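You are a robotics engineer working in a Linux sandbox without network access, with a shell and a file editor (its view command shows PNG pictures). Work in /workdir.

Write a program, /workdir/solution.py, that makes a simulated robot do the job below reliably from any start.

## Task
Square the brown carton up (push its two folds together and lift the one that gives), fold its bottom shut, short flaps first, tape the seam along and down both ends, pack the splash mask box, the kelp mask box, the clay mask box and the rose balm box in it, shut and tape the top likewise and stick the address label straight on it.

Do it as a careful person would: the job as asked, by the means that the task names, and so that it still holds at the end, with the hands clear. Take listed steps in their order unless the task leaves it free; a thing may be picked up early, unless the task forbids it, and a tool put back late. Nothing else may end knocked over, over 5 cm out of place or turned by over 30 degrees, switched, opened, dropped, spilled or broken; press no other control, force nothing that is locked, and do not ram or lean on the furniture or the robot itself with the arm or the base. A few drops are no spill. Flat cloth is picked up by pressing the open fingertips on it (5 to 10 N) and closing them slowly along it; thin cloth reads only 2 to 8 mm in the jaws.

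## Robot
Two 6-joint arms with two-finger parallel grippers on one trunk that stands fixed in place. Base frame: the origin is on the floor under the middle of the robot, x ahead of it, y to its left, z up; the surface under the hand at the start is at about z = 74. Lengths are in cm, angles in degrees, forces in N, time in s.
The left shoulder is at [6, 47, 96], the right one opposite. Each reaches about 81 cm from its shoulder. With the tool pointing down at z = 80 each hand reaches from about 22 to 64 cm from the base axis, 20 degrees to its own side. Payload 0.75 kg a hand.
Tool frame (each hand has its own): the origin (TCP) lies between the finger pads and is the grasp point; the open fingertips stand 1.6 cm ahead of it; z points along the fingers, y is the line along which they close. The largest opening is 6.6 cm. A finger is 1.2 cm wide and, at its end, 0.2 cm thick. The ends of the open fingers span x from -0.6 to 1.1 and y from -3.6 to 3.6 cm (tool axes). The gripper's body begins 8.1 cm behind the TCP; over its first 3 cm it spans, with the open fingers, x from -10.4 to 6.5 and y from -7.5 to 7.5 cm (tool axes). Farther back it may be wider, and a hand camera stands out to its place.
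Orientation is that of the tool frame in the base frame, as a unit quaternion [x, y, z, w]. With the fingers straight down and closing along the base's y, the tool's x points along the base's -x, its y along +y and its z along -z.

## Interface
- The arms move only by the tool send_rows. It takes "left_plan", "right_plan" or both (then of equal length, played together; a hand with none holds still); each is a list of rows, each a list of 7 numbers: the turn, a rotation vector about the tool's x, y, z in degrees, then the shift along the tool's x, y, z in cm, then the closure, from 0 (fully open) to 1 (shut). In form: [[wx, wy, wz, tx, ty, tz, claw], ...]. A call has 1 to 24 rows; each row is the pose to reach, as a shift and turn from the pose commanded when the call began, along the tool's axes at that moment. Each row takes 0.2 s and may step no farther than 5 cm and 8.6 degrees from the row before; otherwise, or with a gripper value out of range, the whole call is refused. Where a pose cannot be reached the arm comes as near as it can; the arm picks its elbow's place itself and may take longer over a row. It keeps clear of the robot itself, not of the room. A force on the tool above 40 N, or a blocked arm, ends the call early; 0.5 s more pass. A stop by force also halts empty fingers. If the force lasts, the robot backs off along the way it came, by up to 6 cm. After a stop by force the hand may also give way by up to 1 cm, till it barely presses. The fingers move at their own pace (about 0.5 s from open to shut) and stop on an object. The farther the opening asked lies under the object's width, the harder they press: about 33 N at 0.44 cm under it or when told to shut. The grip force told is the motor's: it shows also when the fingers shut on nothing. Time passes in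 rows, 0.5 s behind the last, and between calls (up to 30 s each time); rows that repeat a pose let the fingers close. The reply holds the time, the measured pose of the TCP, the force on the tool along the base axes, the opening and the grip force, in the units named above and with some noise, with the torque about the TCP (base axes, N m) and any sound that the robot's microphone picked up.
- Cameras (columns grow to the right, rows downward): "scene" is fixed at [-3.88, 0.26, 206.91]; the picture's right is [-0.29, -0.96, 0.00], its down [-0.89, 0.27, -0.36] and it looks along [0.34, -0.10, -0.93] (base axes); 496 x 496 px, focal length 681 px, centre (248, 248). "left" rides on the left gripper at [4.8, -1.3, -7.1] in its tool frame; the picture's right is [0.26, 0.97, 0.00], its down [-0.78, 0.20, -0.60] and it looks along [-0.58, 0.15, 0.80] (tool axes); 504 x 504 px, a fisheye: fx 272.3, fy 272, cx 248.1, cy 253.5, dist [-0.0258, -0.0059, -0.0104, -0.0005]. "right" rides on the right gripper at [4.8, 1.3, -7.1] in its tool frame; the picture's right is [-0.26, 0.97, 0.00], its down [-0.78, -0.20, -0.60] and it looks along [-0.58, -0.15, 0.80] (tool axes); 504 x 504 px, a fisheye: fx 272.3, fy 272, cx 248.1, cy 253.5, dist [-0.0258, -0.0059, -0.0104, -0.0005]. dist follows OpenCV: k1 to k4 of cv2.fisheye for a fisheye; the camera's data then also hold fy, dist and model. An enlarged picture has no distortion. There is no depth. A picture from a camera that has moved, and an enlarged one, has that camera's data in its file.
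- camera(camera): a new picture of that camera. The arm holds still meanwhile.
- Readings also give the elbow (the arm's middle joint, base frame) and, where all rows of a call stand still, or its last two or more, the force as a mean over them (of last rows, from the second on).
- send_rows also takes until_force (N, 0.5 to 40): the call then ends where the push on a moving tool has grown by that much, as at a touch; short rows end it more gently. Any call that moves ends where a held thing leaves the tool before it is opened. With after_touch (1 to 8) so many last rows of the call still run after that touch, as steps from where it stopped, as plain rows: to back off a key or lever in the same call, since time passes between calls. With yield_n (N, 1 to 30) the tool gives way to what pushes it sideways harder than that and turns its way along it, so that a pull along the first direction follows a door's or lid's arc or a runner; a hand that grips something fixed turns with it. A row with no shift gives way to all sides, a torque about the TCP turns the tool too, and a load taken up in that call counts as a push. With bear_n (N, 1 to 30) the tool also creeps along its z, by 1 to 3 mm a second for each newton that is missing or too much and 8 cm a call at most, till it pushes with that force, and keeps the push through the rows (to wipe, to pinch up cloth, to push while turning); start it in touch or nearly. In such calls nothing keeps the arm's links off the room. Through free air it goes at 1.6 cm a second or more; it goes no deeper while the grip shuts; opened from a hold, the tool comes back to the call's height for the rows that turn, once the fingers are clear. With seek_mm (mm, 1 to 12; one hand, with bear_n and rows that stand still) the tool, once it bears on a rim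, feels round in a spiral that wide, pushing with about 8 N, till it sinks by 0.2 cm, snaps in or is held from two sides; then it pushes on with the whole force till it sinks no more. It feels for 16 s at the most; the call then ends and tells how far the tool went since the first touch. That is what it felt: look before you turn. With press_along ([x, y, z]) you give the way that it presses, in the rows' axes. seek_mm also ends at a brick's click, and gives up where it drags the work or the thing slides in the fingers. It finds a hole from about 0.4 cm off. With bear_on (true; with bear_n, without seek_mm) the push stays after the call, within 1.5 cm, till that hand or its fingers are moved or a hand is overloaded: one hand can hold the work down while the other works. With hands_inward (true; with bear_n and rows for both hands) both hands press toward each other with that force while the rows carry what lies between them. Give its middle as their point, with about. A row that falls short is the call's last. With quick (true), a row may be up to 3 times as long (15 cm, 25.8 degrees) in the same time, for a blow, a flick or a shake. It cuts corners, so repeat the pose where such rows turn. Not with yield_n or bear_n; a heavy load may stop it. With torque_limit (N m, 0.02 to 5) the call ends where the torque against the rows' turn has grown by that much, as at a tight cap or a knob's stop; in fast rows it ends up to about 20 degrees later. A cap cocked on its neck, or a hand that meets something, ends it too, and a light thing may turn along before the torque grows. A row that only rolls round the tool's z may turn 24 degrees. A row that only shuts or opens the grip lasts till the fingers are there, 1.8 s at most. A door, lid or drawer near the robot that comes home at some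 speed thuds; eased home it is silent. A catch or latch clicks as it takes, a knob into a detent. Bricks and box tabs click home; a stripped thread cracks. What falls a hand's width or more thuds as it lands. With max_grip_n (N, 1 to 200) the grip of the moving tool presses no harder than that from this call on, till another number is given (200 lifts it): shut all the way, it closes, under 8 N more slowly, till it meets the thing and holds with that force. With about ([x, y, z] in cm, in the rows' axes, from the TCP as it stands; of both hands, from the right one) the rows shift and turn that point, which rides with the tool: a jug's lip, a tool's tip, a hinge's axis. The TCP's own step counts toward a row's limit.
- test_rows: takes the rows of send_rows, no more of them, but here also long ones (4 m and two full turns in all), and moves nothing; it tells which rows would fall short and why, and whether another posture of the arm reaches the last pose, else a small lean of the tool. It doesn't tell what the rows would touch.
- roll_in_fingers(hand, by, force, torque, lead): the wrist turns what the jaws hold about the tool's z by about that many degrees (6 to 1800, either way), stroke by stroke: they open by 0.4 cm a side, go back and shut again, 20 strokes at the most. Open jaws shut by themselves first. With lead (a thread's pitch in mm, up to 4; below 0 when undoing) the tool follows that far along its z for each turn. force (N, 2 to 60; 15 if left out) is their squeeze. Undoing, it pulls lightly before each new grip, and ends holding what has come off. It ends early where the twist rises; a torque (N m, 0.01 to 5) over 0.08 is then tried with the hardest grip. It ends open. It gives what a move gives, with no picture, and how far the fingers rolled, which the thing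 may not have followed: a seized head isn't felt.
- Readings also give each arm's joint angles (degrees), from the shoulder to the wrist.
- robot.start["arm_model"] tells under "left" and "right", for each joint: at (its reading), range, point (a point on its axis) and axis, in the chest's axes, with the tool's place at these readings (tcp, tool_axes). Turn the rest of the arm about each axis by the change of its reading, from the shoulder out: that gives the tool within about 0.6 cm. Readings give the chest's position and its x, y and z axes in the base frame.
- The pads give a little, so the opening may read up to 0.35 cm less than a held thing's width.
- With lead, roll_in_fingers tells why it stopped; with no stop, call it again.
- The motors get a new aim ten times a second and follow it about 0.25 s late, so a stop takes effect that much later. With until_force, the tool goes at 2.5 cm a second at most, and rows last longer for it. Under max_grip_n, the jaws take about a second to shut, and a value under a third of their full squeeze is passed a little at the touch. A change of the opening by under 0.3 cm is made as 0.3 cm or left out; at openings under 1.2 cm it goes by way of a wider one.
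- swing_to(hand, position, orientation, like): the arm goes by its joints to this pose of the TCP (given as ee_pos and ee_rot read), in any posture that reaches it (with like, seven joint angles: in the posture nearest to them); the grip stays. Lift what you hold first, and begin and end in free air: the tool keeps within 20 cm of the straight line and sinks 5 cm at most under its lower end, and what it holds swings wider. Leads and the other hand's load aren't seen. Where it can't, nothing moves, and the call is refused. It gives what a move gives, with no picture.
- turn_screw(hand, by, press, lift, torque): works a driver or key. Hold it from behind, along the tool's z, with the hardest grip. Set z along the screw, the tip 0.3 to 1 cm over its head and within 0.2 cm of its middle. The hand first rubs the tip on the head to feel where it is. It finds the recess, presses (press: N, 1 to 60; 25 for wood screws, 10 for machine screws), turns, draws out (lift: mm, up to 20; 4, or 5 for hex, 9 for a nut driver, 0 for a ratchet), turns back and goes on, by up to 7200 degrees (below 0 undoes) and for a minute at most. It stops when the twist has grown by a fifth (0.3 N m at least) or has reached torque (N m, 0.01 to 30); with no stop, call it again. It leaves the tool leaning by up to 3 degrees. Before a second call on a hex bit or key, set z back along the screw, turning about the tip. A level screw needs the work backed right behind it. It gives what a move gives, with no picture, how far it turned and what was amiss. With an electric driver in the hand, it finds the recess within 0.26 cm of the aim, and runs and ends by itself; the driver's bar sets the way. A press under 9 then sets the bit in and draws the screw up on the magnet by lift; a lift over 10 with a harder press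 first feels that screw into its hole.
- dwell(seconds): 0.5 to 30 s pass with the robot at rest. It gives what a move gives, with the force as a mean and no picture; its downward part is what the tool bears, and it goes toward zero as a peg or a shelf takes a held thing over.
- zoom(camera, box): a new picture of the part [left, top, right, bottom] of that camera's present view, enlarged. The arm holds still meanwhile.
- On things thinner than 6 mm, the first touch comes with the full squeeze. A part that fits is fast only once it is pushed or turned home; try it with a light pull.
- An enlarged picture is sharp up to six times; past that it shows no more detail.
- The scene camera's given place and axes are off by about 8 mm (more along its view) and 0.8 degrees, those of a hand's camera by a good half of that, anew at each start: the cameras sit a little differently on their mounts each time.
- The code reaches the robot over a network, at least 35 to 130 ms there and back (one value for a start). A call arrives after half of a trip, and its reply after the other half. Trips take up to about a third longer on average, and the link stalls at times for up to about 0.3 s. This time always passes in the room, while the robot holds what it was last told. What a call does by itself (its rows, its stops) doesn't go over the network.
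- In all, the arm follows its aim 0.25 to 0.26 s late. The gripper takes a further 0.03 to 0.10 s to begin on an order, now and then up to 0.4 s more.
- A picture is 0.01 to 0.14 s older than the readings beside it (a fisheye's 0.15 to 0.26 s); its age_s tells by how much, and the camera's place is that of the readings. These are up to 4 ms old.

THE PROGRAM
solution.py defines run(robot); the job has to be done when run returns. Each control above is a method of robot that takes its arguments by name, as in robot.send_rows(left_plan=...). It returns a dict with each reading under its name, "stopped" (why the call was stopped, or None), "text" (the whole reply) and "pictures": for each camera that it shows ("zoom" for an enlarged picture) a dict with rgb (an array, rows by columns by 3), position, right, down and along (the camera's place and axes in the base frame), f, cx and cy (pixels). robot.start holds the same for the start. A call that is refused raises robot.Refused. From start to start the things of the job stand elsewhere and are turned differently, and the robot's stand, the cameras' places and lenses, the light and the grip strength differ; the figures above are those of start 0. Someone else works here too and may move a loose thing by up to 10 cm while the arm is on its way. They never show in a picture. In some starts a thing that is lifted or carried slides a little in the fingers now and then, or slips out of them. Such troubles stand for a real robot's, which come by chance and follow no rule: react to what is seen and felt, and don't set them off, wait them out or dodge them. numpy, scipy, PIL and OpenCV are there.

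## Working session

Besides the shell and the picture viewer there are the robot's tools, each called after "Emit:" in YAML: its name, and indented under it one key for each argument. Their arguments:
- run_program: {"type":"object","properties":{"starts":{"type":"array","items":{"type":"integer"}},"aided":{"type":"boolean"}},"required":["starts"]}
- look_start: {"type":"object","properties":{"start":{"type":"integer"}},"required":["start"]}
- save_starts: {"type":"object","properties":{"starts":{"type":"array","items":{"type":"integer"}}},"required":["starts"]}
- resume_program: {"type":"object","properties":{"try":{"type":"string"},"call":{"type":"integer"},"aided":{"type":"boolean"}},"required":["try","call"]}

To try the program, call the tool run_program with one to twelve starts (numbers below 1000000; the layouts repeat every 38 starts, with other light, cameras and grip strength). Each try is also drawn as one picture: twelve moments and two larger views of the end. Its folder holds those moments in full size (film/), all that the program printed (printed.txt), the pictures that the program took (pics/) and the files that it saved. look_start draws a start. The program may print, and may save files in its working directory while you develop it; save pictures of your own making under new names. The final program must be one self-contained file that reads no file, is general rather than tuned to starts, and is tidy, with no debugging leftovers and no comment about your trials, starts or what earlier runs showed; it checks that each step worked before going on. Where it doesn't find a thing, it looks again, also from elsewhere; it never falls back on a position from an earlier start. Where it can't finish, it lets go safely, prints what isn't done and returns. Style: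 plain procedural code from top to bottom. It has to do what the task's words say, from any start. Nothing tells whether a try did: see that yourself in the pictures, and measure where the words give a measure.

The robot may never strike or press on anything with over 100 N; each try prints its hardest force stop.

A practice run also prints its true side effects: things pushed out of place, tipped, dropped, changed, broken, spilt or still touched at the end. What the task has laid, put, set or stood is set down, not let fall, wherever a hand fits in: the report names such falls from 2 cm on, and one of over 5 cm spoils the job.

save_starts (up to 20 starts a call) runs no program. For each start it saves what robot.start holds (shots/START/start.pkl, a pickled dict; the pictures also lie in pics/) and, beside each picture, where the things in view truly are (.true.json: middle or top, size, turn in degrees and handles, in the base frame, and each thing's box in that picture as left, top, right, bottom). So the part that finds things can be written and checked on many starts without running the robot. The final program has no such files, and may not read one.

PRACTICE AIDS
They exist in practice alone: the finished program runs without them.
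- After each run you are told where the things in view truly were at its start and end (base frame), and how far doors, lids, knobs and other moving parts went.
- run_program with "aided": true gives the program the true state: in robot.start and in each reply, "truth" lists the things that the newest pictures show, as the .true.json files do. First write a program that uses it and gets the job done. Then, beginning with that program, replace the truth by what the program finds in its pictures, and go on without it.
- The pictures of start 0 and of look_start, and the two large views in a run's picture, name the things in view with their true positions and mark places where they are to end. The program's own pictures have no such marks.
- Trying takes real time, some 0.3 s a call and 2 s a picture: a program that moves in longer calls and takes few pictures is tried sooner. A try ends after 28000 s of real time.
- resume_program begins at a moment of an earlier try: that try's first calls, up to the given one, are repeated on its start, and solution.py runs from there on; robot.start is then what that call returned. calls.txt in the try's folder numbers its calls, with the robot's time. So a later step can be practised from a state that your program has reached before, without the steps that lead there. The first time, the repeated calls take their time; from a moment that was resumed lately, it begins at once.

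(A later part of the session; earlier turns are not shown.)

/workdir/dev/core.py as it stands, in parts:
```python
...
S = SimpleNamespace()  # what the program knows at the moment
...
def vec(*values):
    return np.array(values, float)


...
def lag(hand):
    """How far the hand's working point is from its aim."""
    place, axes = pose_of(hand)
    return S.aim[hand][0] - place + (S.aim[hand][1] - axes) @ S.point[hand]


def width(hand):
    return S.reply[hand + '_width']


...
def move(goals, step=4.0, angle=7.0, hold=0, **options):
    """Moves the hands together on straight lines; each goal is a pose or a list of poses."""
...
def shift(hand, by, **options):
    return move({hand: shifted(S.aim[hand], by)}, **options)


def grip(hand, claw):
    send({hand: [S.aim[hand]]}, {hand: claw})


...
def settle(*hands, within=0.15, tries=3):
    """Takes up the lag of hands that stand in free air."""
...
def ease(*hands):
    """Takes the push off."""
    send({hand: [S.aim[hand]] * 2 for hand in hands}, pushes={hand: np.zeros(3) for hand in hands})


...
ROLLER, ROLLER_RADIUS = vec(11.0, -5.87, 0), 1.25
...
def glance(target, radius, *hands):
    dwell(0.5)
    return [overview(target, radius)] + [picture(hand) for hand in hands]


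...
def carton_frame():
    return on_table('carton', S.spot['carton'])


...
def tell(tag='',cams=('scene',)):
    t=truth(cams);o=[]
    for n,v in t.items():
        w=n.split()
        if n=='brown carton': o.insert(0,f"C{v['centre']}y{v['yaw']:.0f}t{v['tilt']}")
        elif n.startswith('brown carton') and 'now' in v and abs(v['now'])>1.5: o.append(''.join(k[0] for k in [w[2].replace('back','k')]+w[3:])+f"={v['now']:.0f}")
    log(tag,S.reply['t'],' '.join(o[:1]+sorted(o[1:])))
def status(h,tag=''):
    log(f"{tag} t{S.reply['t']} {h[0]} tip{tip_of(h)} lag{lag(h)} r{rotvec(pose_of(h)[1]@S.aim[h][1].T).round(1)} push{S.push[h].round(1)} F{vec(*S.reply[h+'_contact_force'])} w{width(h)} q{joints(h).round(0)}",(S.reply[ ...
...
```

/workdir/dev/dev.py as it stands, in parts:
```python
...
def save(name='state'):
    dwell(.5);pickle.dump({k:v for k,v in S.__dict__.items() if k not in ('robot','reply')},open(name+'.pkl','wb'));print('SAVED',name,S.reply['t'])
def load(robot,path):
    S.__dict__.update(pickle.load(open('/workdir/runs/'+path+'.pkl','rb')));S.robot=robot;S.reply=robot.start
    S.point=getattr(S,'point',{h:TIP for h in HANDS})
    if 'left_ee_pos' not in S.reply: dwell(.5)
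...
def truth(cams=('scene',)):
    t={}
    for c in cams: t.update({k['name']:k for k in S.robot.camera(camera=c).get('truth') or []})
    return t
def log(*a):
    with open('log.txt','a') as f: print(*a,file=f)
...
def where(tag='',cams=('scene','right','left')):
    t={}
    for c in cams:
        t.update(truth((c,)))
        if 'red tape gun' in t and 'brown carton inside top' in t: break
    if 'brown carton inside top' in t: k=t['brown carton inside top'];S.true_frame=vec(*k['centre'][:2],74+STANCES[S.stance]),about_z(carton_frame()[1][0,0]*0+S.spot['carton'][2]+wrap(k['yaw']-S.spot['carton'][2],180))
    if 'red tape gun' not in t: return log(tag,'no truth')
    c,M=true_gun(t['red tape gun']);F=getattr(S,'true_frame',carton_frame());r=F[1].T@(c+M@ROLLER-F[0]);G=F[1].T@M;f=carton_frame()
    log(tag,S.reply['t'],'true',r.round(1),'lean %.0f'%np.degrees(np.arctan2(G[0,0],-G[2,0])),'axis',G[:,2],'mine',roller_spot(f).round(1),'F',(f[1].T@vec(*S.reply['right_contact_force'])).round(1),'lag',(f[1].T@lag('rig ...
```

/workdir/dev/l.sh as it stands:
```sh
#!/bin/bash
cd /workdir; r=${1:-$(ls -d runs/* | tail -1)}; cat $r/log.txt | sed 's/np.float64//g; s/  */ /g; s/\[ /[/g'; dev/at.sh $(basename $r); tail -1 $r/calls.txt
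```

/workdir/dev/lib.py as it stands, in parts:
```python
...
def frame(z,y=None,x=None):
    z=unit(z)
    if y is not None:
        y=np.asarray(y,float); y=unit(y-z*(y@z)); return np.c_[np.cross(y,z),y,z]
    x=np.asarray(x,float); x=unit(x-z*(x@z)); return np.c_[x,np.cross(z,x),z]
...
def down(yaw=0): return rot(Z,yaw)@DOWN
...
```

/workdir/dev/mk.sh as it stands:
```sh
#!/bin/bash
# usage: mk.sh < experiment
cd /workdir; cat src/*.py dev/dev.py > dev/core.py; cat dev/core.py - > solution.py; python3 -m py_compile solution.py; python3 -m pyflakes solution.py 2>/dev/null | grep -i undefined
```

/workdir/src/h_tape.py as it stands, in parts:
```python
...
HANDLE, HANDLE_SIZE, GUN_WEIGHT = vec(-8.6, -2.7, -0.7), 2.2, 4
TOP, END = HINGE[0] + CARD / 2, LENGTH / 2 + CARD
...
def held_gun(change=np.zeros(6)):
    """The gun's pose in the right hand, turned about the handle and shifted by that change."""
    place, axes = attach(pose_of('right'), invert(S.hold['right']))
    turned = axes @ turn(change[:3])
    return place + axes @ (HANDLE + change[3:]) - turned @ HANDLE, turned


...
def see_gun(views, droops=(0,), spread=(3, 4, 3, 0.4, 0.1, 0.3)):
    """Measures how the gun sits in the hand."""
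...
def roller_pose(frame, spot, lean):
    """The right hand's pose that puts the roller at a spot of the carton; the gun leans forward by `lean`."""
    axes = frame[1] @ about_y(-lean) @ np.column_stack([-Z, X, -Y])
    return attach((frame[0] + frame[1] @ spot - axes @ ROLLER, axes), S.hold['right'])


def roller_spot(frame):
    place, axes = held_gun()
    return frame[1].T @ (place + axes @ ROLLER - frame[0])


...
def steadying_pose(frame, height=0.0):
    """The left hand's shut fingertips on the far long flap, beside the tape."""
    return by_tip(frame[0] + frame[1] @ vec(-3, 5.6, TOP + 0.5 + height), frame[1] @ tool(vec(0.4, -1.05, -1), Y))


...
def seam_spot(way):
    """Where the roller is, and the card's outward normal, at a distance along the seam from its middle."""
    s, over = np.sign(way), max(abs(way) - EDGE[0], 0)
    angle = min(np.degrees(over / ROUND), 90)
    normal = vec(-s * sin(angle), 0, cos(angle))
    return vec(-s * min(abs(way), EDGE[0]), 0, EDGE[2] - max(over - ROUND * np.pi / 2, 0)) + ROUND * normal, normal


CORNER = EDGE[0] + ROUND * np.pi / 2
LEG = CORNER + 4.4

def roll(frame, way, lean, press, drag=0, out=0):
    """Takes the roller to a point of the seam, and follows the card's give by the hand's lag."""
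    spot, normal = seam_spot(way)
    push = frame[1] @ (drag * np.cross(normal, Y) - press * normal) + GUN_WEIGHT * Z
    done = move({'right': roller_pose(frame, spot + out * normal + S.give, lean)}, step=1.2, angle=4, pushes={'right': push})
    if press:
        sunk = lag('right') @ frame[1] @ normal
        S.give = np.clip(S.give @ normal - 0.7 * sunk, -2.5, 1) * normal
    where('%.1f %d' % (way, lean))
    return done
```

```bash
cd /workdir; sed -n '/^# ======== dev only/,$p' runs/081_start24/solution.py | sed -n '/^def run/,$p'; dev/l.sh runs/081_start24; cat dev/off.py; cat dev/at.sh; tail -5 runs/081_start24/printed.txt
```

```text
def run(robot):
    load(robot,'080_start24/held');F=carton_frame();S.give=np.zeros(3)
    see_gun(glance(held_gun()[0],22,'left','right'));where('seen')
    roll(F,-LEG,-40,0,out=4);settle('right');roll(F,-LEG,-40,0,out=.5)
    for p in (4,7,7): roll(F,-LEG,-40,p)
    save('wall')
    for w in (-16.7,-15.2,-CORNER): roll(F,w,-40,7,3)
    for w,l in ((-12.8,-38),(-11.7,-34),(-10.5,-30),(-9,-24),(-7,-18),(-4,-15),(-1,-15),(2,-15)): roll(F,w,l,8,3)
    see_gun(glance(held_gun()[0],22,'left','right'));where('seen');save('half')
 gun fit [-1.95 2.77 -0.59 0.44 0.02 0.33] 0.60
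seen 603.4 true [18.2 0.7 9.7] lean -10 axis [0.02 -1. -0.05] mine [18.1 0.3 9.1] F [-1. -0.7 -4.9] lag [0.7 -0.2 0.4] w 2.2 
-18.2 -40 607.7 true [16.4 0.4 1. ] lean -40 axis [-0. -1. 0.02] mine [16.2 -0.2 0.5] F [-3. -3.8 -4.3] lag [0.5 0.2 0. ] w 2.2 
-18.2 -40 611.0 true [13.2 0.8 0.9] lean -38 axis [-0.01 -1. 0. ] mine [12.9 0.2 0.5] F [2.8 3.5 -3.6] lag [0.2 -0.2 0. ] w 2.2 
-18.2 -40 612.2 true [12.6 0.7 0.9] lean -38 axis [0. -1. -0.] mine [12.2 0.3 0.7] F [6.6 3.2 -4.8] lag [0.5 -0.3 -0.1] w 2.2 rip
-18.2 -40 613.4 true [12.6 0.6 0.6] lean -36 axis [0.01 -1. -0.02] mine [11.7 0.3 1. ] F [9.1 3. -3.5] lag [0.6 -0.3 -0.5] w 2.2 
-18.2 -40 614.6 true [12.7 0.4 0.1] lean -34 axis [0.03 -1. -0.02] mine [11.2 0.3 1. ] F [9.2 4.7 -4.5] lag [0.7 -0.3 -0.5] w 2.27 
-16.7 -40 617.2 true [12.8 -0.7 1.5] lean -31 axis [0.15 -0.99 -0.04] mine [10.4 0.5 3.2] F [6.6 0.5 -7.2] lag [1. -0.5 -1.1] w 2.38 
-15.2 -40 618.6 true [12.9 -1.3 2.8] lean -30 axis [0.17 -0.98 -0.02] mine [10. 0.5 4.7] F [7.1 0.8 -5.8] lag [0.7 -0.5 -1.2] w 2.41 
-13.8 -40 620.0 true [12.9 -2.4 3.8] lean -28 axis [0.25 -0.97 -0. ] mine [9.4 0.4 6. ] F [7.1 0.9 -4.9] lag [0.9 -0.4 -1.1] w 2.48 
-12.8 -38 621.5 true [12.9 -3. 4.1] lean -24 axis [0.3 -0.96 0.02] mine [8.9 0.3 6.3] F [8.3 2.3 -4.9] lag [1. -0.3 -0.4] w 2.56 
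-11.7 -34 622.9 true [12.8 -3.9 3.1] lean -20 axis [0.31 -0.95 0.07] mine [8.6 -0.4 4.6] F [6.5 2.8 -4.2] lag [0.8 0.4 0.9] w 2.56 
-10.5 -30 624.3 true [12.8 -4. 2.2] lean -17 axis [0.22 -0.97 0.12] mine [9.6 -1. 3. ] F [5.5 4. -3.3] lag [-0.4 1. 1.9] w 2.34 
-9.0 -24 625.7 true [12.8 -3.8 2.1] lean -11 axis [0.17 -0.98 0.14] mine [9.8 -1. 2.5] F [5.7 3.3 -3.7] lag [-0.8 1. 1.9] w 2.3 
-7.0 -18 627.6 true [12.7 -4.2 2.3] lean -3 axis [0.18 -0.97 0.15] mine [9.4 -1.2 2.5] F [7.5 3.9 -3. ] lag [-2.4 1.2 2. ] w 2.38 
-4.0 -15 629.4 true [12.7 -5.6 2.5] lean 7 axis [0.26 -0.94 0.24] mine [7.1 -1.1 2.2] F [8.5 4. -3.7] lag [-3.1 1.1 2.3] w 2.63 
-1.0 -15 631.0 true [12.5 -5.8 2.5] lean 9 axis [0.24 -0.94 0.26] mine [6.4 -1.1 2.2] F [12.8 3. -1.8] lag [-5.4 1.1 2.3] w 2.77 
2.0 -15 632.6 true [12.7 -6.2 2.8] lean 15 axis [0.24 -0.93 0.29] mine [5.3 -0.8 2.2] F [17.6 2.8 -1. ] lag [-7.3 0.8 2.3] w 3.1 
 gun fit [0.11 -7.13 3.11 -0.07 0.08 0.09] 0.23
seen 634.1 true [12.7 -6.2 2.8] lean 15 axis [0.24 -0.93 0.29] mine [5.3 -0.8 2.2] F [16.9 2.4 -1.7] lag [-7.3 0.8 2.3] w 3.13 
wall 616.2 call 394
half 636.1 call 446
446 636.1 s dwell
# offline helpers
import sys,glob,pickle,time
exec(''.join(open(f).read() for f in sorted(glob.glob('/workdir/src/*.py'))))
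np.set_printoptions(precision=2,suppress=True,linewidth=170)
def case(run):
    st=pickle.load(open(f'/workdir/runs/{run}/state.pkl','rb'));S.__dict__.update(st);S.table=TABLE;S.parts={};S.spot={}
    views,t=pickle.load(open(f'/workdir/runs/{run}/views.pkl','rb'))
    return [prepare(v) for v in views],t
def mont(ims,cols,path='/workdir/view/a.png',size=None):
    if size: ims=[cv2.resize(i,(size,int(size*i.shape[0]/i.shape[1])),interpolation=cv2.INTER_AREA) for i in ims]
    h=max(i.shape[0] for i in ims);w=max(i.shape[1] for i in ims);rows=-(-len(ims)//cols)
    out=np.zeros((rows*h,cols*w,3),np.uint8)
    for k,i in enumerate(ims):
        if i.ndim==2: i=np.dstack([i]*3)
        out[k//cols*h:k//cols*h+i.shape[0],k%cols*w:k%cols*w+i.shape[1]]=i
    cv2.imwrite(path,out[...,::-1])
def draw(view,parts,around=(),k=2,crop=True,col=(255,0,255)):
    im=cv2.resize(view.rgb,None,fx=k,fy=k,interpolation=cv2.INTER_CUBIC);P=outline(parts)
    ok=facing(view,P,list(parts)+list(around))&in_sight(view,P[:,0],project(view,P[:,0]))
    a=project(view,P[:,0]-.5*P[:,1])*k-.5;b=project(view,P[:,0]+.5*P[:,1])*k-.5
    for p,q in zip(a[ok],b[ok]): cv2.line(im,tuple((p*8).astype(int)),tuple((q*8).astype(int)),col,1,cv2.LINE_AA,3)
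    if crop and ok.any():
        lo=a[ok].min(0);hi=a[ok].max(0);c=(lo+hi)/2;h=(hi-lo).max()/2*1.15+8
        M=np.array([[1,0,h-c[0]],[0,1,h-c[1]]]);im=cv2.warpAffine(im,M.round(),(int(2*h),)*2)
    return im
RUNS=['068_start%d'%s for s in (9,12,17,19,36,20,29,24)];R70=['070_start%d'%s for s in (24,48,41,72)]
import json
def truth0(s):
    t={}
    for f in glob.glob(f'/workdir/shots/{s%38}/pics/000_*.true.json'): t.update({k['name']:k for k in json.load(open(f))['things']})
    return t
def state(path):
    S.__dict__.update(pickle.load(open(f'/workdir/runs/{path}.pkl','rb')));S.hold=getattr(S,'hold',{});S.packed=getattr(S,'packed',[])
#!/bin/bash
# at.sh RUN : call numbers of the saved states
cd /workdir/runs/$1; grep SAVED printed.txt | while read a n t; do echo $n $t call $(awk -v t=$t '{for(i=1;i<=NF;i++) if($i+0==t && i>1){c=$1}} END{print c}' calls.txt); done
SAVED wall 616.2
SAVED half 636.1
```

View /workdir/runs/081_start24/film.png

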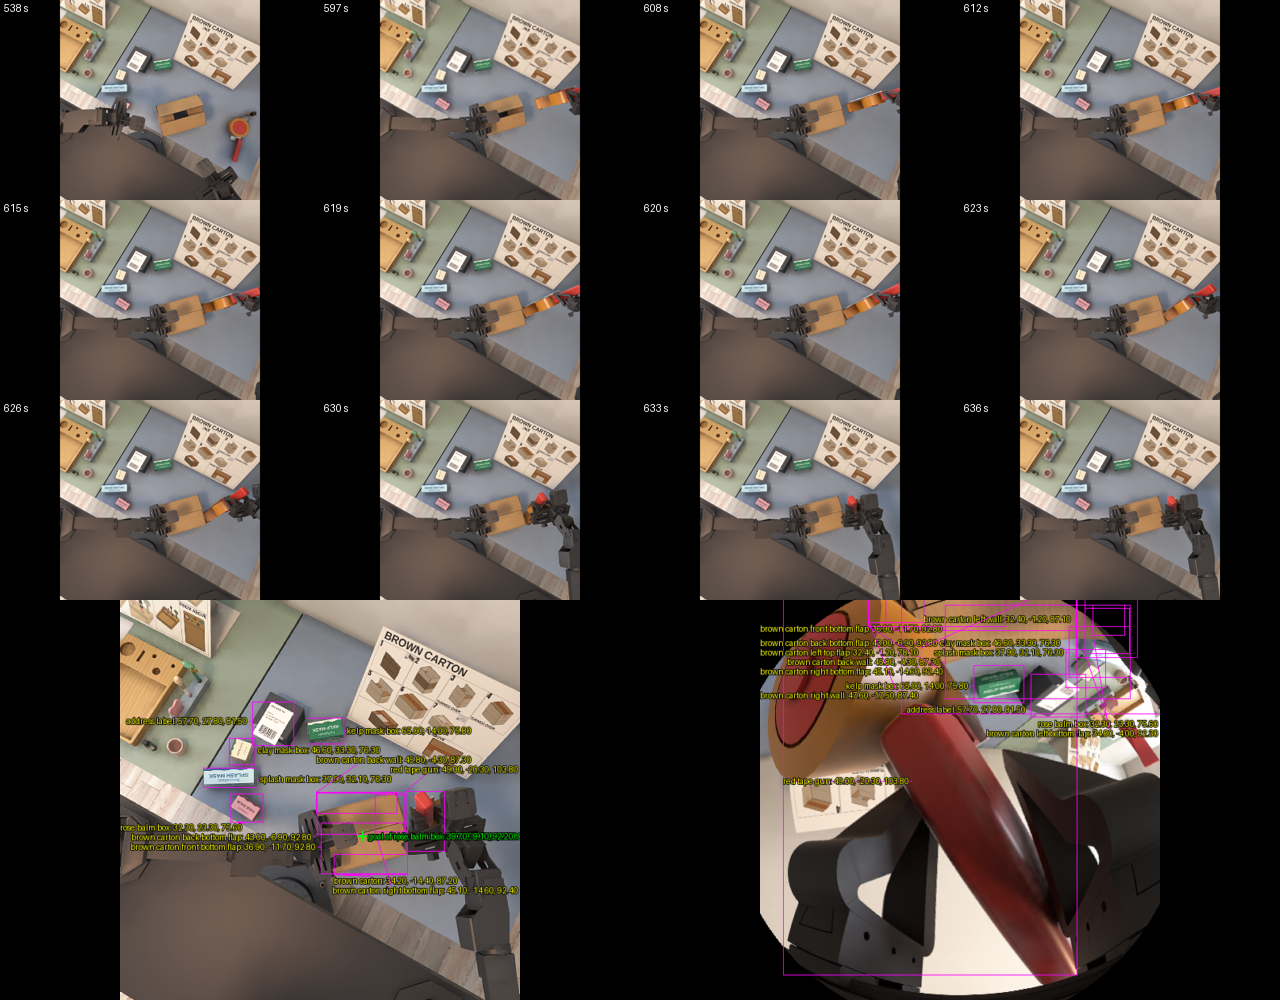

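```bash
cd /workdir; for r in 062 063 065 066; do echo == $r; cat runs/${r}_*/printed.txt | cut -c1-190 | head -40; done; grep -o "heard[^,]*" runs/081_start24/calls.txt | head -3; head -c 600 runs/081_start24/calls.txt
```

```text
== 062
fit 492.9 roller [ 53.44 -15.55  88.4 ] err [-0.3   0.11 -0.02] grip [-0.33 -0.05  0.01] rot [0.2 0.  0.5] axis [-0.51 -0.86 -0.  ]
f2 roller [-12.65  -0.13  -5.27] lean -11.1 skew [-1.6  0.1  0.3] axis -2.3 -0.1 F [ 5.  -0.6 -4.2] e [-0.14  0.22 -0.15]
rolled roller [-12.5    0.18  -3.27] lean -11.1 skew [0.7 0.  0.1] axis -0.2 -0.1 F [-2.7 -2.8 -6.4] e [-0.27  0.24  0.47]
f4 roller [-12.53  -0.04  -5.81] lean -10.8 skew [-0.6 -0.2  0.7] axis -1.2 0.7 F [ 5.4 -1.  -4.2] e [-0.23  0.44 -0.58]
rolled roller [-12.62   0.    -3.82] lean -10.0 skew [-0.2 -0.2  1.4] axis -1.2 0.3 F [-1.8 -3.4 -5.9] e [-0.37  0.52  0.02]
f6 roller [-12.6   -0.05  -5.79] lean -9.5 skew [-2.4 -0.3  1.8] axis -3.8 0.1 F [ 6.5 -1.2 -3.3] e [-0.48  0.79 -0.42]
  ! 530.0 {'heard': 'rip'}
rolled roller [-12.64   0.33  -3.9 ] lean -8.7 skew [ 0.9 -0.1  2.7] axis -1.0 0.2 F [-1.8 -3.8 -6.6] e [-0.6   0.94  0.13]
up roller [-12.7    0.01  -1.49] lean -8.7 skew [-1.3 -0.3  3. ] axis -2.8 0.3 F [-3.4 -3.  -6.6] e [-0.57  0.86  0.06]
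over roller [-13.12  -0.39   1.15] lean -10.5 skew [-0.5 -0.5  1.5] axis -0.5 0.4 F [-3.9 -1.1 -6.3] e [-0.11  0.04  0.09]
on roller [-10.06   0.14   1.2 ] lean 0.9 skew [-0.4 -0.6  0.6] axis -0.6 0.4 F [4.3 2.2 0.2] e [-0.2   0.38  0.04]
  ! 537.9 {'heard': 'snap, rip'}
on roller [-9.36 -0.03  1.12] lean 6.0 skew [ 0.3 -0.8  0.2] axis 0.7 -0.0 F [4.9 1.  4.2] e [-0.12 -0.03  0.7 ]
  ! 539.2 {'heard': 'rip'}
s-7 roller [-7.83 -0.14  1.18] lean 6.7 skew [-0.9 -0.8  0.1] axis -0.3 -0.1 F [2.8 1.6 6.4] e [-0.04 -0.21  0.86]
  ! 540.6 {'heard': 'rip'}
s-5 roller [-6.12 -0.3   1.15] lean 7.2 skew [-2.  -0.9  0.4] axis -1.5 0.1 F [2.8 0.1 8.1] e [ 0.02 -0.31  0.88]
  ! 542.0 {'heard': 'rip'}
s-3 roller [-4.14 -0.3   1.13] lean 7.4 skew [-0.1 -1.2  0.8] axis 0.1 0.2 F [2.5 0.6 9.8] e [-0.07 -0.26  0.87]
SAVED state 542.0
== 063
  ! 543.6 {'heard': 'rip'}
s-1 543.6 roller [-2.13 -0.07  1.14] lean 7.3 skew [ 2.7 -1.4  0.7] F [2.4 0.4 9.7] e [-0.   -0.24  0.93]
  ! 545.0 {'heard': 'rip'}
s1 545.0 roller [-0.28 -0.27  1.13] lean 7.4 skew [-0.3 -1.5  0.8] F [ 2.  -0.2  9.6] e [ 0.03 -0.32  0.93]
  ! 546.4 {'heard': 'rip'}
s2.5 546.4 roller [ 1.46 -0.23  1.16] lean 6.9 skew [ 0.8 -1.6  0.4] F [ 3.2  0.  11. ] e [-0.02 -0.24  0.96]
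a 546.4 mid [41.3 -8.6 87.1] u [ 0.86 -0.51 -0.  ] v [-0.  0. -1.] th 88.2 bf=90 bk=90 bl=90 br=90 tl=0 
 t546.4 l p[35.55 -5.22 94.69] e[ 0.09 -0.11  0.93] r[-1.1 -0.6 -0.2] F[-0.8 -0.3 17.1] w6.55 g0.1 q[ 66.  34.  68. -22.  53.  45.] 
left off 548.0 mid [41.3 -8.5 87.1] u [ 0.86 -0.52 -0.  ] v [-0.  0. -1.] th 88.2 bf=90 bk=90 bl=90 br=90 tl=0 
[array([41., 50., 44., 42., 80., 96.]), array([  41.,   50.,   44., -138.,  -80.,  -84.])] [ 67.   31.7  67.6 -21.4  57.8  44.3]
[array([ 41.,  50.,  44.,  42.,  80., -84.]), array([  41.,   50.,   44., -138.,  -80.,   96.])] [ 67.   31.7  67.6 -21.4  57.8  44.3]
[58.45 -4.77 97.6 ] []
SAVED state 549.5
== 065
 t556.1 l p[41.57 -2.55 94.84] e[0.19 0.07 0.96] r[-0.5 -0.5 -0.3] F[ 0.7  1.8 19.5] w0.0 g23.4 q[42. 50. 42. 42. 81. 96.] 
held 556.1 mid [41.2 -8.7 87.1] u [ 0.86 -0.52 -0.  ] v [ 0.  0. -1.] th 88.2 bf=90 bk=90 bl=90 br=90 tk=0 
  ! 558.0 {'heard': 'rip'}
(4, 0.9, 10) 558.0 roller [ 2.48 -0.56  1.1 ] lean 12.7 skew [ 0.2 -2.5  0.7] F [ 1.6 -0.1  8.4] e [ 0.05 -0.29  0.96]
(6, 0.9, 15) 560.0 roller [ 3.63 -0.81  1.09] lean 19.4 skew [ 1.4 -2.8  2. ] F [ 1.4  0.1 10.8] e [ 0.13 -0.43  0.86]
  ! 562.0 {'heard': 'rip'}
(8, 0.9, 20) 562.0 roller [ 3.94 -0.9   1.16] lean 30.6 skew [ 1.7 -3.5  7.4] F [2.  0.4 9.4] e [0.08 0.08 0.08]
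(10, 0.9, 30) 564.4 roller [ 5.67 -1.31  1.24] lean 41.2 skew [ 1.4 -3.8  8.2] F [ 1.3 -2.   6.6] e [ 0.27  0.01 -0.51]
SAVED s10 564.4
  ! 566.7 {'heard': 'rip'}
[11.2  1.  38. ] 566.7 roller [ 7.47 -1.41  1.17] lean 48.7 skew [ 0.9 -3.8  7.9] F [ 1.2 -2.5  2.7] e [-0.15  0.13 -1.  ]
  ! 568.5 {'heard': 'rip'}
[12.   0.7 42. ] 568.5 roller [ 8.36 -1.56  1.21] lean 52.7 skew [ 0.5 -3.9  8.1] F [ 0.4 -2.5 -0.5] e [-0.18  0.1  -0.86]
[12.4  0.  45. ] 570.0 roller [ 8.75 -1.34  1.01] lean 55.5 skew [ 0.8 -3.9  7.4] F [-0.4 -2.2  2. ] e [-0.02  0.09 -0.48]
[12.4 -2.  45. ] 571.8 roller [ 8.32 -1.54  1.16] lean 58.7 skew [-2.4 -6.7  9. ] F [-0.6  1.6  8.4] e [-0.33  0.41  0.81]
[12.4 -4.  45. ] 573.4 roller [ 6.73 -4.17  1.48] lean 64.9 skew [-14.  -13.7  13.9] F [0.1 1.4 8.3] e [-0.14  0.26  0.55]
[12.4 -6.  45. ] 574.9 roller [ 5.71 -5.17  1.54] lean 70.5 skew [-16.7 -16.9  17.5] F [-0.4  2.7 13.3] e [-0.02  0.08  0.66]
[12.4 -7.5 45. ] 576.3 roller [ 5.16 -6.49  1.63] lean 75.6 skew [-17.5 -20.7  21. ] F [-1.4  3.  13.4] e [0.15 0.06 0.3 ]
b 576.3 mid [41.  -8.9 87.1] u [ 0.86 -0.52  0.  ] v [-0. -0. -1.] th 88.2 bf=90 bk=90 bl=90 br=90 
SAVED down 576.3
l38 577.9 roller [ 3.92 -7.33  1.78] lean 68.7 skew [-18.5 -22.9  22.3] F [-1.1  3.  11.1] e [ 0.32 -0.13  0.93]
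l32 579.1 roller [ 3.2  -7.67  1.78] lean 62.7 skew [-19.7 -24.8  22.5] F [-1.1  4.7 12.5] e [ 0.1  -0.05  1.36]
l26 580.2 roller [ 2.4  -8.36  1.83] lean 55.9 skew [-21.2 -27.3  22.1] F [-0.3  4.2 16.3] e [ 0.1  -0.04  1.92]
  ! 581.4 {'heard': 'snap'}
l20 581.4 roller [ 13.32 -14.97  -4.07] lean 23.7 skew [ -1.8 -41.5  -3.1] F [-1.6  0.6 -5.2] e [ 0.66 -0.99 -0.62]
c 581.4 mid [41.1 -8.9 87.1] u [ 0.86 -0.52 -0.  ] v [-0. -0. -1.] th 88.2 bf=90 bk=90 bl=90 br=90 
SAVED state 581.4
== 066
[ 54.47 -18.39  93.62] []
[ 54.74 -18.25  93.44] [array([ 11.,  44.,  76.,  80.,  77., 117.]), array([  11.,   44.,   76., -100.,  -77.,  -63.])]
[ 50.41 -15.06  96.98] [array([17., 42., 63., 59., 87., 61.]), array([  17.,   42.,   63., -121.,  -87., -119.])]
1 4.2 s send_rows
2 4.3 s camera
3 4.5 s zoom
4 9.0 s send_rows
5 10.1 s dwell
6 10.2 s camera
7 13.2 s send_rows
8 14.3 s dwell
9 14.4 s camera
10 17.9 s send_rows
11 19.1 s dwell
12 19.2 s camera
13 24.5 s send_rows
14 25.6 s dwell
15 25.7 s camera
16 30.0 s send_rows
17 31.1 s dwell
18 31.2 s camera
19 36.5 s send_rows
20 37.6 s dwell
21 37.7 s camera
22 40.6 s send_rows
23 41.7 s dwell
24 41.8 s camera
25 43.7 s send_rows
26 44.8 s dwell
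27 45.0 s camera
28 47.8 s send_rows
29 49.0 s dwell
30 49.1 s camera
31 51.4 s send_rows
32 52.5 s dwell
33 52.6 s camera
34 54.1 s send_rows
35 55.2 s d
```

```bash
cd /workdir; python3 - <<'E'
import re
s=open('src/h_tape.py').read()
i=s.index('def roll(')
s=s[:i]+'''def roll(frame, way, lean, press, out=0):
    """Takes the roller to a point of the seam, pressing on the card."""
    spot, normal = seam_spot(way)
    push = GUN_WEIGHT * Z - press * frame[1] @ normal
    done = move({'right': roller_pose(frame, spot + out * normal, lean)}, step=0.8, angle=4, pushes={'right': push})
    where('%.1f %d p%.1f' % (way, lean, press))
    return done
'''
open('src/h_tape.py','w').write(s)
s=open('dev/dev.py').read()
s=s.replace("""'lean %.0f'%np.degrees(np.arctan2(G[0,0],-G[2,0])),'axis',G[:,2],'mine',roller_spot(f).round(1),'F',(f[1].T@vec(*S.reply['right_contact_force'])).round(1),'lag',(f[1].T@lag('right')).round(1),'w',width('right'),S.heard[-8:])""",
"""'L%.0f'%np.degrees(np.arctan2(G[0,0],-G[2,0])),'ax',np.degrees(G[::2,2]).round(),'mine',roller_spot(f).round(1),'F',(f[1].T@vec(*S.reply['right_contact_force'])).round(),'w',width('right'),S.heard[-8:])""").replace("log(tag,S.reply['t'],'true',r","log(tag,r")
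open('dev/dev.py','w').write(s)
E
dev/mk.sh <<'E'
def run(robot):
    load(robot,'080_start24/held');F=carton_frame()
    see_gun(glance(held_gun()[0],22,'left','right'));where('seen');log(S.reply['right_finger_force'],S.reply['left_finger_force'])
    roll(F,-LEG,-5,0,out=4);settle('right');roll(F,-LEG,-5,0,out=.5)
    for p in (2,3,4,5): roll(F,-LEG,-5,p,-.2)
    save('wall')
    for w in (-17,-16,-15,-CORNER,-13,-12.2,-11.4): roll(F,w,-5,5,-.2)
    for w,p in ((-10.5,6),(-9,8),(-7,8),(-5,7),(-3,6),(-1,5),(1,4),(2.5,3)): roll(F,w,-5,p,-.2)
    log(list(truth()))
    save('half')
E
```

```text
(no output)
```

Emit:
resume_program:
  try: "080_start24"
  call: 364
  aided: true

```text
start 24: the program ran to its end; ended at 642 s after 97 calls; force stops 0; side effects: order carton back bottom is still touched; order carton front bottom is still touched; order gun is still touched; picture: runs/082_start24/film.png
truly, at the start (base frame, cm): brown carton middle [46.2, -3.3, 74.2], turned -90.0 degrees; splash mask box middle [47.6, 17.2, 76.3], turned 78.0 degrees; brown carton inside top [41.2, -3.3, 81.8], turned -90.0 degrees; kelp mask box middle [65.0, 14.0, 75.8], turned 129.0 degrees; clay mask box middle [46.6, 33.3, 76.3], turned -170.0 degrees; rose balm box middle [32.3, 23.3, 75.6], turned 86.0 degrees; address label middle [57.7, 27.8, 81.5], turned -90.0 degrees; brown carton front bottom flap middle [36.8, -3.3, 74.2], turned to 0.0 degrees (shut 90.0, open 0.0); brown carton back bottom flap middle [36.8, -18.2, 75.1], turned to 0.0 degrees (shut 90.0, open 0.0); brown carton left bottom flap middle [37.2, 0.3, 74.8], turned to 0.0 degrees (shut 90.0, open 0.0); brown carton back wall middle [46.2, -18.2, 75.1], turned to 178.0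 degrees (shut 90.0, open 0.0); brown carton left wall middle [46.2, 0.3, 74.8], turned to 2.0 degrees (shut 90.0, open 0.0); label feeder middle [60.3, 27.7, 77.7], turned -90.0 degrees; small pink bowl middle [38.2, 51.7, 75.8], turned -90.0 degrees; brown carton front top flap middle [55.6, -3.3, 74.2], turned to 0.0 degrees (shut 90.0, open 0.0); brown carton left top flap middle [55.2, 0.3, 74.8], turned to 0.0 degrees (shut 90.0, open 0.0)
truly, at the end (base frame, cm): brown carton middle [34.6, -14.3, 87.1], turned -46.0 degrees; splash mask box middle [37.9, 32.1, 76.3], turned 121.0 degrees; brown carton inside top [40.2, -9.0, 92.1], turned -46.0 degrees; kelp mask box middle [65.0, 14.0, 75.8], turned 129.0 degrees; clay mask box middle [46.6, 33.3, 76.3], turned -170.0 degrees; rose balm box middle [32.3, 23.3, 75.6], turned 86.0 degrees; address label middle [57.7, 27.8, 81.5], turned -90.0 degrees; brown carton left bottom flap middle [35.2, -4.0, 92.2], turned to 91.4 degrees (shut 90.0, open 0.0); brown carton front bottom flap middle [37.4, -11.7, 92.7], turned to 90.4 degrees (shut 90.0, open 0.0); red tape gun middle [42.6, -12.3, 108.0], turned -160.0 degrees; brown carton left wall middle [32.7, -1.1, 87.1], turned to 87.7 degrees (shut 90.0, open 0.0); brown carton back bottom flap middle [43.4, -6.8, 92.7], turned to 90.4 degrees (shut 90.0, open 0.0); brown carton back wall middle [46.1, -4.2, 87.1], turned to 92.3 degrees (shut 90.0, open 0.0); brown carton right bottom flap middle [45.5, -14.5, 92.2], turned to 91.4 degrees (shut 90.0, open 0.0); brown carton left top flap middle [32.7, -1.1, 78.1], turned to -0.0 degrees (shut 90.0, open 0.0); brown carton right wall middle [48.1, -17.3, 87.1], turned to 87.7 degrees (shut 90.0, open 0.0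)
truly, parts that move: brown carton front bottom flap turns from 90 (shut) to 0 (open) degrees: 0 at the start, 0 to 90.4 on the way, 90.4 at the end; brown carton back bottom flap turns from 90 (shut) to 0 (open) degrees: 0 at the start, 0 to 90.4 on the way, 90.4 at the end; brown carton left bottom flap turns from 90 (shut) to 0 (open) degrees: 0 at the start, 0 to 91.4 on the way, 91.4 at the end; brown carton back wall turns from 90 (shut) to 0 (open) degrees: 178 at the start, 92.3 to 178 on the way, 92.3 at the end; brown carton left wall turns from 90 (shut) to 0 (open) degrees: 2 at the start, 2 to 87.7 on the way, 87.7 at the end; brown carton front top flap turns from 90 (shut) to 0 (open) degrees: 0 at the start, 0 to 0 on the way, 0 at the end; brown carton left top flap turns from 90 (shut) to 0 (open) degrees: 0 at the start, 0 to 0 on the way, -0 at the end; brown carton right bottom flap turns from 90 (shut) to 0 (open) degrees: 91.5 at the start, 91.4 to 91.5 on the way, 91.4 at the end
SAVED wall 618.5
SAVED half 641.8
```

```bash
cd /workdir; dev/l.sh
```

```text
 gun fit [-1.99 2.82 -0.39 0.46 -0.02 0.34] 0.61
seen [18.2 0.7 9.7] L-10 ax [1. -3.] mine [18.1 0.3 9.1] F [-1. -1. -5.] w 2.2 
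29.7 0.1
-18.2 -5 p0.0 [16.3 0.4 0.2] L-4 ax [-2. 1.] mine [16.2 -0.2 -0.4] F [1. 3. -4.] w 2.2 
-18.2 -5 p0.0 [13.4 0.4 1.1] L-3 ax [-2. 0.] mine [13.2 -0.1 0.5] F [2. 3. -4.] w 2.2 
-18.2 -5 p2.0 [12.6 0. 1. ] L-4 ax [2. 0.] mine [12.3 -0.2 0.6] F [3. 3. -4.] w 2.2 
-18.2 -5 p3.0 [12.5 0.2 1.1] L-4 ax [-1. 0.] mine [12.2 -0.3 0.5] F [4. 1. -4.] w 2.2 
-18.2 -5 p4.0 [12.8 0.4 1. ] L-3 ax [-3. 0.] mine [12. -0.2 0.6] F [4. 2. -3.] w 2.2 
-18.2 -5 p5.0 [12.7 0.3 1.1] L-2 ax [-0. 0.] mine [11.7 -0. 0.7] F [5. 2. -3.] w 2.2 
-17.0 -5 p5.0 [12.6 0.2 2.3] L-2 ax [2. 0.] mine [11.4 -0.2 2.1] F [4. 1. -6.] w 2.23 rip
-16.0 -5 p5.0 [12.6 0.2 3.4] L-2 ax [1. 0.] mine [11.4 0. 3.1] F [5. -0. -6.] w 2.23 
-15.0 -5 p5.0 [12.6 0.2 4.3] L-2 ax [1. 0.] mine [11.4 -0. 4.1] F [4. 0. -6.] w 2.23 rip
-13.8 -5 p5.0 [12.6 0.4 5.6] L-2 ax [0. -0.] mine [11.4 0. 5.4] F [3. -1. -6.] w 2.23 
-13.0 -5 p5.0 [12.3 0.4 6.2] L-2 ax [0. -0.] mine [11.2 -0. 5.9] F [3. -1. -4.] w 2.23 
-12.2 -5 p5.0 [12. 0.1 6.7] L-1 ax [1. 0.] mine [10.8 -0.3 6.5] F [2. -0. -4.] w 2.23 
-11.4 -5 p5.0 [12. 0.1 6.6] L-1 ax [-1. 1.] mine [10.9 -0.5 6.3] F [2. 2. -3.] w 2.23 
-10.5 -5 p6.0 [12.4 0. 6.3] L-0 ax [-3. 1.] mine [11.5 -0.7 5.9] F [3. 3. -2.] w 2.2 
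-9.0 -5 p8.0 [12.3 -0.3 6.3] L1 ax [-2. 1.] mine [11.5 -0.9 5.9] F [5. 3. -1.] w 2.2 rip
-7.0 -5 p8.0 [12.2 -0.5 6.4] L4 ax [-1. 1.] mine [10.7 -0.9 6.2] F [6. 2. 2.] w 2.23 
-5.0 -5 p7.0 [12.2 -0.7 6.5] L8 ax [2. 1.] mine [9.7 -0.7 6.3] F [8. 4. 1.] w 2.34 
-3.0 -5 p6.0 [3.5 -1.8 7.4] L-2 ax [-0. 5.] mine [7.9 -0.4 6.6] F [6. 2. 3.] w 2.45 
-1.0 -5 p5.0 [2. -1.6 7.3] L-2 ax [-2. 5.] mine [1.7 -0.3 6.9] F [-0. 4. 1.] w 2.2 
 ! 638.6 {'heard': 'snap'}
1.0 -5 p4.0 [-0.2 -2.3 7.4] L-2 ax [5. 6.] mine [-0.5 -0.2 6.8] F [1. 2. -1.] w 2.2 snap
2.5 -5 p3.0 [-1.8 -1.9 7.3] L-2 ax [3. 5.] mine [-2.2 -0.2 6.9] F [1. 3. -0.] w 2.2 
['brown carton', 'splash mask box', 'brown carton inside', 'kelp mask box', 'clay mask box', 'rose balm box', 'address label', 'brown carton left bottom flap', 'brown carton front bottom flap', 'red tape gun', 'brown carton left wall', 'brown carton back bottom flap', 'brown carton back wall', 'brown carton right bottom flap', 'brown carton left top flap', 'brown carton right wall']
wall 618.5 call 399
half 641.8 call 461
461 641.8 s dwell
```

```bash
cd /workdir; python3 - <<'E'
s=open('src/h_tape.py').read()
i=s.index('ROUND = ')
s=s[:i]+'''WALL_WAY, TOP_WAY = END + ROLLER_RADIUS - 0.2, TOP + ROLLER_RADIUS - 0.2


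def roll(frame, x, z, lean, along=0, down=0):
    """Takes the roller to a point of the seam's plane, with a push along the carton and one down."""
    S.side = np.clip(S.side + 2 * lag('right') @ frame[1][:, 1], -3, 3)
    push = frame[1] @ vec(along, S.side, GUN_WEIGHT - down)
    done = move({'right': roller_pose(frame, vec(x, 0, z), lean)}, step=0.8, angle=4, pushes={'right': push})
    where('%.1f %.1f %d p%d,%d' % (x, z, lean, along, down))
    return done
'''
open('src/h_tape.py','w').write(s)
E
dev/mk.sh <<'E'
def run(robot):
    load(robot,'082_start24/wall');F=carton_frame();S.side=0
    for z in (2.2,4,5.5): roll(F,WALL_WAY,z,-5,-5)
    roll(F,12,6.5,-5,-4);roll(F,11.5,7.4,-5,-2);roll(F,10,7.5,-5)
    roll(F,10,TOP_WAY,-5,0,8)
    for x in (8,5,2,-2): roll(F,x,TOP_WAY,-5,-2,8)
    save('half')
    ease('left');shift('left',5*Z-3*F[1][:,0]);grip('left',1)
    move({'left':[steadying_pose(F,8),steadying_pose(F,1.5)]});status('left','over')
    move({'left':steadying_pose(F)},step=.5,hold=2,pushes={'left':-14*Z});status('left','steady');tell()
    for x,l,p in ((-4.5,0,8),(-7,10,7),(-9,25,6),(-10.5,40,6)): roll(F,x,TOP_WAY,l,-1,p)
    save('edge')
    roll(F,-11.7,6.3,45,3,5);roll(F,-WALL_WAY,5,48,5,2)
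    for z in (3.5,2,.7): roll(F,-WALL_WAY,z,48,5,1)
    save('down')
    for l in (40,32,24): roll(F,-WALL_WAY,.7,l,3)
    roll(F,-WALL_WAY-3,1,24);roll(F,-WALL_WAY-7,2,24);roll(F,-WALL_WAY-7,10,24);tell()
    save('cut')
E
```

```text
(no output)
```

Emit:
resume_program:
  try: "082_start24"
  call: 399
  aided: true

```text
start 24: the program ran to its end; ended at 681 s after 115 calls; force stops 0; side effects: order carton back bottom is still touched; order gun is still touched; picture: runs/083_start24/film.png
truly, at the start (base frame, cm): brown carton middle [46.2, -3.3, 74.2], turned -90.0 degrees; splash mask box middle [47.6, 17.2, 76.3], turned 78.0 degrees; brown carton inside top [41.2, -3.3, 81.8], turned -90.0 degrees; kelp mask box middle [65.0, 14.0, 75.8], turned 129.0 degrees; clay mask box middle [46.6, 33.3, 76.3], turned -170.0 degrees; rose balm box middle [32.3, 23.3, 75.6], turned 86.0 degrees; address label middle [57.7, 27.8, 81.5], turned -90.0 degrees; brown carton front bottom flap middle [36.8, -3.3, 74.2], turned to 0.0 degrees (shut 90.0, open 0.0); brown carton back bottom flap middle [36.8, -18.2, 75.1], turned to 0.0 degrees (shut 90.0, open 0.0); brown carton left bottom flap middle [37.2, 0.3, 74.8], turned to 0.0 degrees (shut 90.0, open 0.0); brown carton back wall middle [46.2, -18.2, 75.1], turned to 178.0 degrees (shut 90.0, open 0.0); brown carton left wall middle [46.2, 0.3, 74.8], turned to 2.0 degrees (shut 90.0, open 0.0); label feeder middle [60.3, 27.7, 77.7], turned -90.0 degrees; small pink bowl middle [38.2, 51.7, 75.8], turned -90.0 degrees; brown carton front top flap middle [55.6, -3.3, 74.2], turned to 0.0 degrees (shut 90.0, open 0.0); brown carton left top flap middle [55.2, 0.3, 74.8], turned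 to 0.0 degrees (shut 90.0, open 0.0)
truly, at the end (base frame, cm): brown carton middle [34.9, -14.2, 87.1], turned -46.0 degrees; splash mask box middle [37.9, 32.1, 76.3], turned 121.0 degrees; brown carton inside top [40.4, -8.9, 92.1], turned -46.0 degrees; kelp mask box middle [65.0, 14.0, 75.8], turned 129.0 degrees; clay mask box middle [46.6, 33.3, 76.3], turned -170.0 degrees; rose balm box middle [32.3, 23.3, 75.6], turned 86.0 degrees; address label middle [57.7, 27.8, 81.5], turned -90.0 degrees; brown carton back bottom flap middle [43.6, -6.6, 92.7], turned to 90.3 degrees (shut 90.0, open 0.0); red tape gun middle [24.1, 4.3, 110.1], turned -65.0 degrees; brown carton left bottom flap middle [35.3, -3.9, 92.2], turned to 91.4 degrees (shut 90.0, open 0.0); brown carton back wall middle [46.3, -4.0, 87.1], turned to 92.6 degrees (shut 90.0, open 0.0); brown carton front bottom flap middle [37.6, -11.6, 92.7], turned to 90.3 degrees (shut 90.0, open 0.0); brown carton left wall middle [32.8, -1.1, 87.1], turned to 87.4 degrees (shut 90.0, open 0.0); brown carton right bottom flap middle [45.8, -14.3, 92.2], turned to 91.4 degrees (shut 90.0, open 0.0); brown carton back top flap middle [46.2, -4.0, 77.8], turned to 1.2 degrees (shut 90.0, open 0.0); brown carton right wall middle [48.4, -17.1, 87.1], turned to 87.4 degrees (shut 90.0, open 0.0)
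truly, parts that move: brown carton front bottom flap turns from 90 (shut) to 0 (open) degrees: 0 at the start, 0 to 90.4 on the way, 90.3 at the end; brown carton back bottom flap turns from 90 (shut) to 0 (open) degrees: 0 at the start, 0 to 90.4 on the way, 90.3 at the end; brown carton left bottom flap turns from 90 (shut) to 0 (open) degrees: 0 at the start, 0 to 91.4 on the way, 91.4 at the end; brown carton back wall turns from 90 (shut) to 0 (open) degrees: 178 at the start, 92.6 to 178 on the way, 92.6 at the end; brown carton left wall turns from 90 (shut) to 0 (open) degrees: 2 at the start, 2 to 87.4 on the way, 87.4 at the end; brown carton front top flap turns from 90 (shut) to 0 (open) degrees: 0 at the start, 0 to 0 on the way, 0 at the end; brown carton left top flap turns from 90 (shut) to 0 (open) degrees: 0 at the start, 0 to 0 on the way, -0 at the end; brown carton right bottom flap turns from 90 (shut) to 0 (open) degrees: 91.5 at the start, 91.4 to 91.5 on the way, 91.4 at the end
SAVED half 637.2
SAVED edge 657.7
SAVED down 666.6
SAVED cut 680.5
```

```bash
cd /workdir; dev/l.sh
```

```text
12.4 2.2 -5 p-5,0 [12.6 0.5 2.8] L-2 ax [-3. 0.] mine [11.3 -0.1 2.5] F [4. 1. -7.] w 2.23 rip
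12.4 4.0 -5 p-5,0 [12.6 0.5 4.7] L-2 ax [-3. 0.] mine [11.3 -0.1 4.4] F [4. -1. -6.] w 2.23 rip
12.4 5.5 -5 p-5,0 [12. 0.8 6.5] L-2 ax [-1. -1.] mine [10.9 0.4 6.2] F [4. 0. -4.] w 2.23 rip
12.0 6.5 -5 p-4,0 [9.5 0.5 7.5] L-5 ax [1. -0.] mine [9.2 0. 7. ] F [-1. -0. -6.] w 2.2 
11.5 7.4 -5 p-2,0 [10.3 0.2 8. ] L-4 ax [1. 0.] mine [9.9 -0.2 7.7] F [0. -0. -6.] w 2.2 
10.0 7.5 -5 p0,0 [10.5 0.2 7.8] L-2 ax [0. 0.] mine [10. -0.2 7.4] F [0. 3. -2.] w 2.2 
10.0 6.8 -5 p0,8 [10.6 -0. 7.2] L-2 ax [1. 0.] mine [10.2 -0.4 6.8] F [1. 4. 3.] w 2.2 
8.0 6.8 -5 p-2,8 [7.5 -0.2 7.2] L-4 ax [3. 0.] mine [7.3 -0.3 6.8] F [1. 4. 2.] w 2.2 rip
5.0 6.8 -5 p-2,8 [4.7 0. 7.2] L-3 ax [1. 0.] mine [4.4 -0.2 6.8] F [1. 3. 2.] w 2.2 rip
2.0 6.8 -5 p-2,8 [1.7 0.3 7.2] L-3 ax [-1. 0.] mine [1.3 -0.1 6.8] F [1. 2. 3.] w 2.2 rip
-2.0 6.8 -5 p-2,8 [-2.2 0.1 7.2] L-3 ax [2. -0.] mine [-2.5 0. 6.8] F [1. 3. 2.] w 2.2 rip
over t644.3 l tip[42.56 -3.3 94.66] lag[-0.18 0.1 -0.14] r[-0.4 -0.1 0.2] push[0. 0. 0.] F[1.2 -0.5 1.4] w0.0 q[40. 48. 48. 49. 76. -115.] 
steady t645.9 l tip[42.72 -3.35 93.2 ] lag[-0.34 0.15 -0.18] r[-0.5 -0.6 0.2] push[0. 0. -14.] F[1.1 -2.1 16.9] w0.0 q[40. 48. 49. 49. 74. -116.] 
 645.9 C[34.8, -14.3, 87.1]y-46t90 fbf=90 kbf=90 kw=93 lbf=91 lw=87 rbf=91 rw=87
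-4.5 6.8 0 p-1,8 [-4.1 0.3 7.3] L2 ax [-1. -0.] mine [-4.2 0.1 6.7] F [1. -3. 2.] w 2.2 rip
-7.0 6.8 10 p-1,7 [-6.8 0.2 7.2] L12 ax [-1. -0.] mine [-6.8 0.1 6.7] F [1. -3. 1.] w 2.2 rip
-9.0 6.8 25 p-1,6 [-8.5 0.1 7.2] L28 ax [-0. 0.] mine [-8.6 0.1 6.7] F [2. -2. 0.] w 2.2 rip
-10.5 6.8 40 p-1,6 [-9.8 0.1 7.2] L44 ax [-0. 0.] mine [-10.1 0.2 6.5] F [3. -4. 1.] w 2.2 rip
-11.7 6.3 45 p3,5 [-9.5 0.2 7.2] L51 ax [-2. 0.] mine [-9.7 0.3 6.5] F [3. -4. -2.] w 2.2 
-12.4 5.0 48 p5,2 [-9. 0.4 7.2] L55 ax [-2. -0.] mine [-9.1 0.6 6.5] F [-0. -0. -0.] w 2.2 rip
-12.4 3.5 48 p5,1 [-8.2 0.6 7.2] L59 ax [-2. 0.] mine [-8.8 0.9 5.9] F [-5. 4. 5.] w 2.23 
-12.4 2.0 48 p5,1 [-7.4 0.2 7.3] L64 ax [-1. 1.] mine [-8.7 0.7 5. ] F [-4. 4. 7.] w 2.3 rip
-12.4 0.7 48 p5,1 [-6.7 -0.9 7.3] L67 ax [-1. 8.] mine [-8.5 0.9 4. ] F [-4. 4. 7.] w 2.45 
-12.4 0.7 40 p3,0 [-6.4 -1.1 7.4] L60 ax [2. 10.] mine [-8.9 1.1 4.1] F [-3. 4. 10.] w 2.48 
-12.4 0.7 32 p3,0 [-5.2 -2.2 7.5] L54 ax [3. 14.] mine [-8.6 1.1 3.7] F [-3. 4. 10.] w 2.63 
-12.4 0.7 24 p3,0 [-4.5 -2.8 7.5] L47 ax [6. 16.] mine [-8.8 1.2 3.8] F [-2. 3. 11.] w 2.7 
-15.4 1.0 24 p0,0 [-7.8 -3.2 7.5] L48 ax [5. 17.] mine [-12.4 1. 3.5] F [4. -2. 11.] w 2.81 
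 ! 675.7 {'heard': 'snap'}
-19.4 2.0 24 p0,0 [-21.1 -3.1 1.4] L23 ax [-7. 5.] mine [-19.2 -0.9 1.2] F [3. -3. -6.] w 2.23 snap
-19.4 10.0 24 p0,0 [-20.3 -3.8 8.4] L23 ax [-8. 5.] mine [-18.4 -1.5 8. ] F [-1. 1. -6.] w 2.23 
 678.9 C[34.9, -14.2, 87.1]y-46t90 fbf=90 kbf=90 kw=93 lbf=91 lw=87 rbf=91 rw=87
half 637.2 call 444
edge 657.7 call 467
down 666.6 call 488
cut 680.5 call 514
514 680.5 s dwell
```

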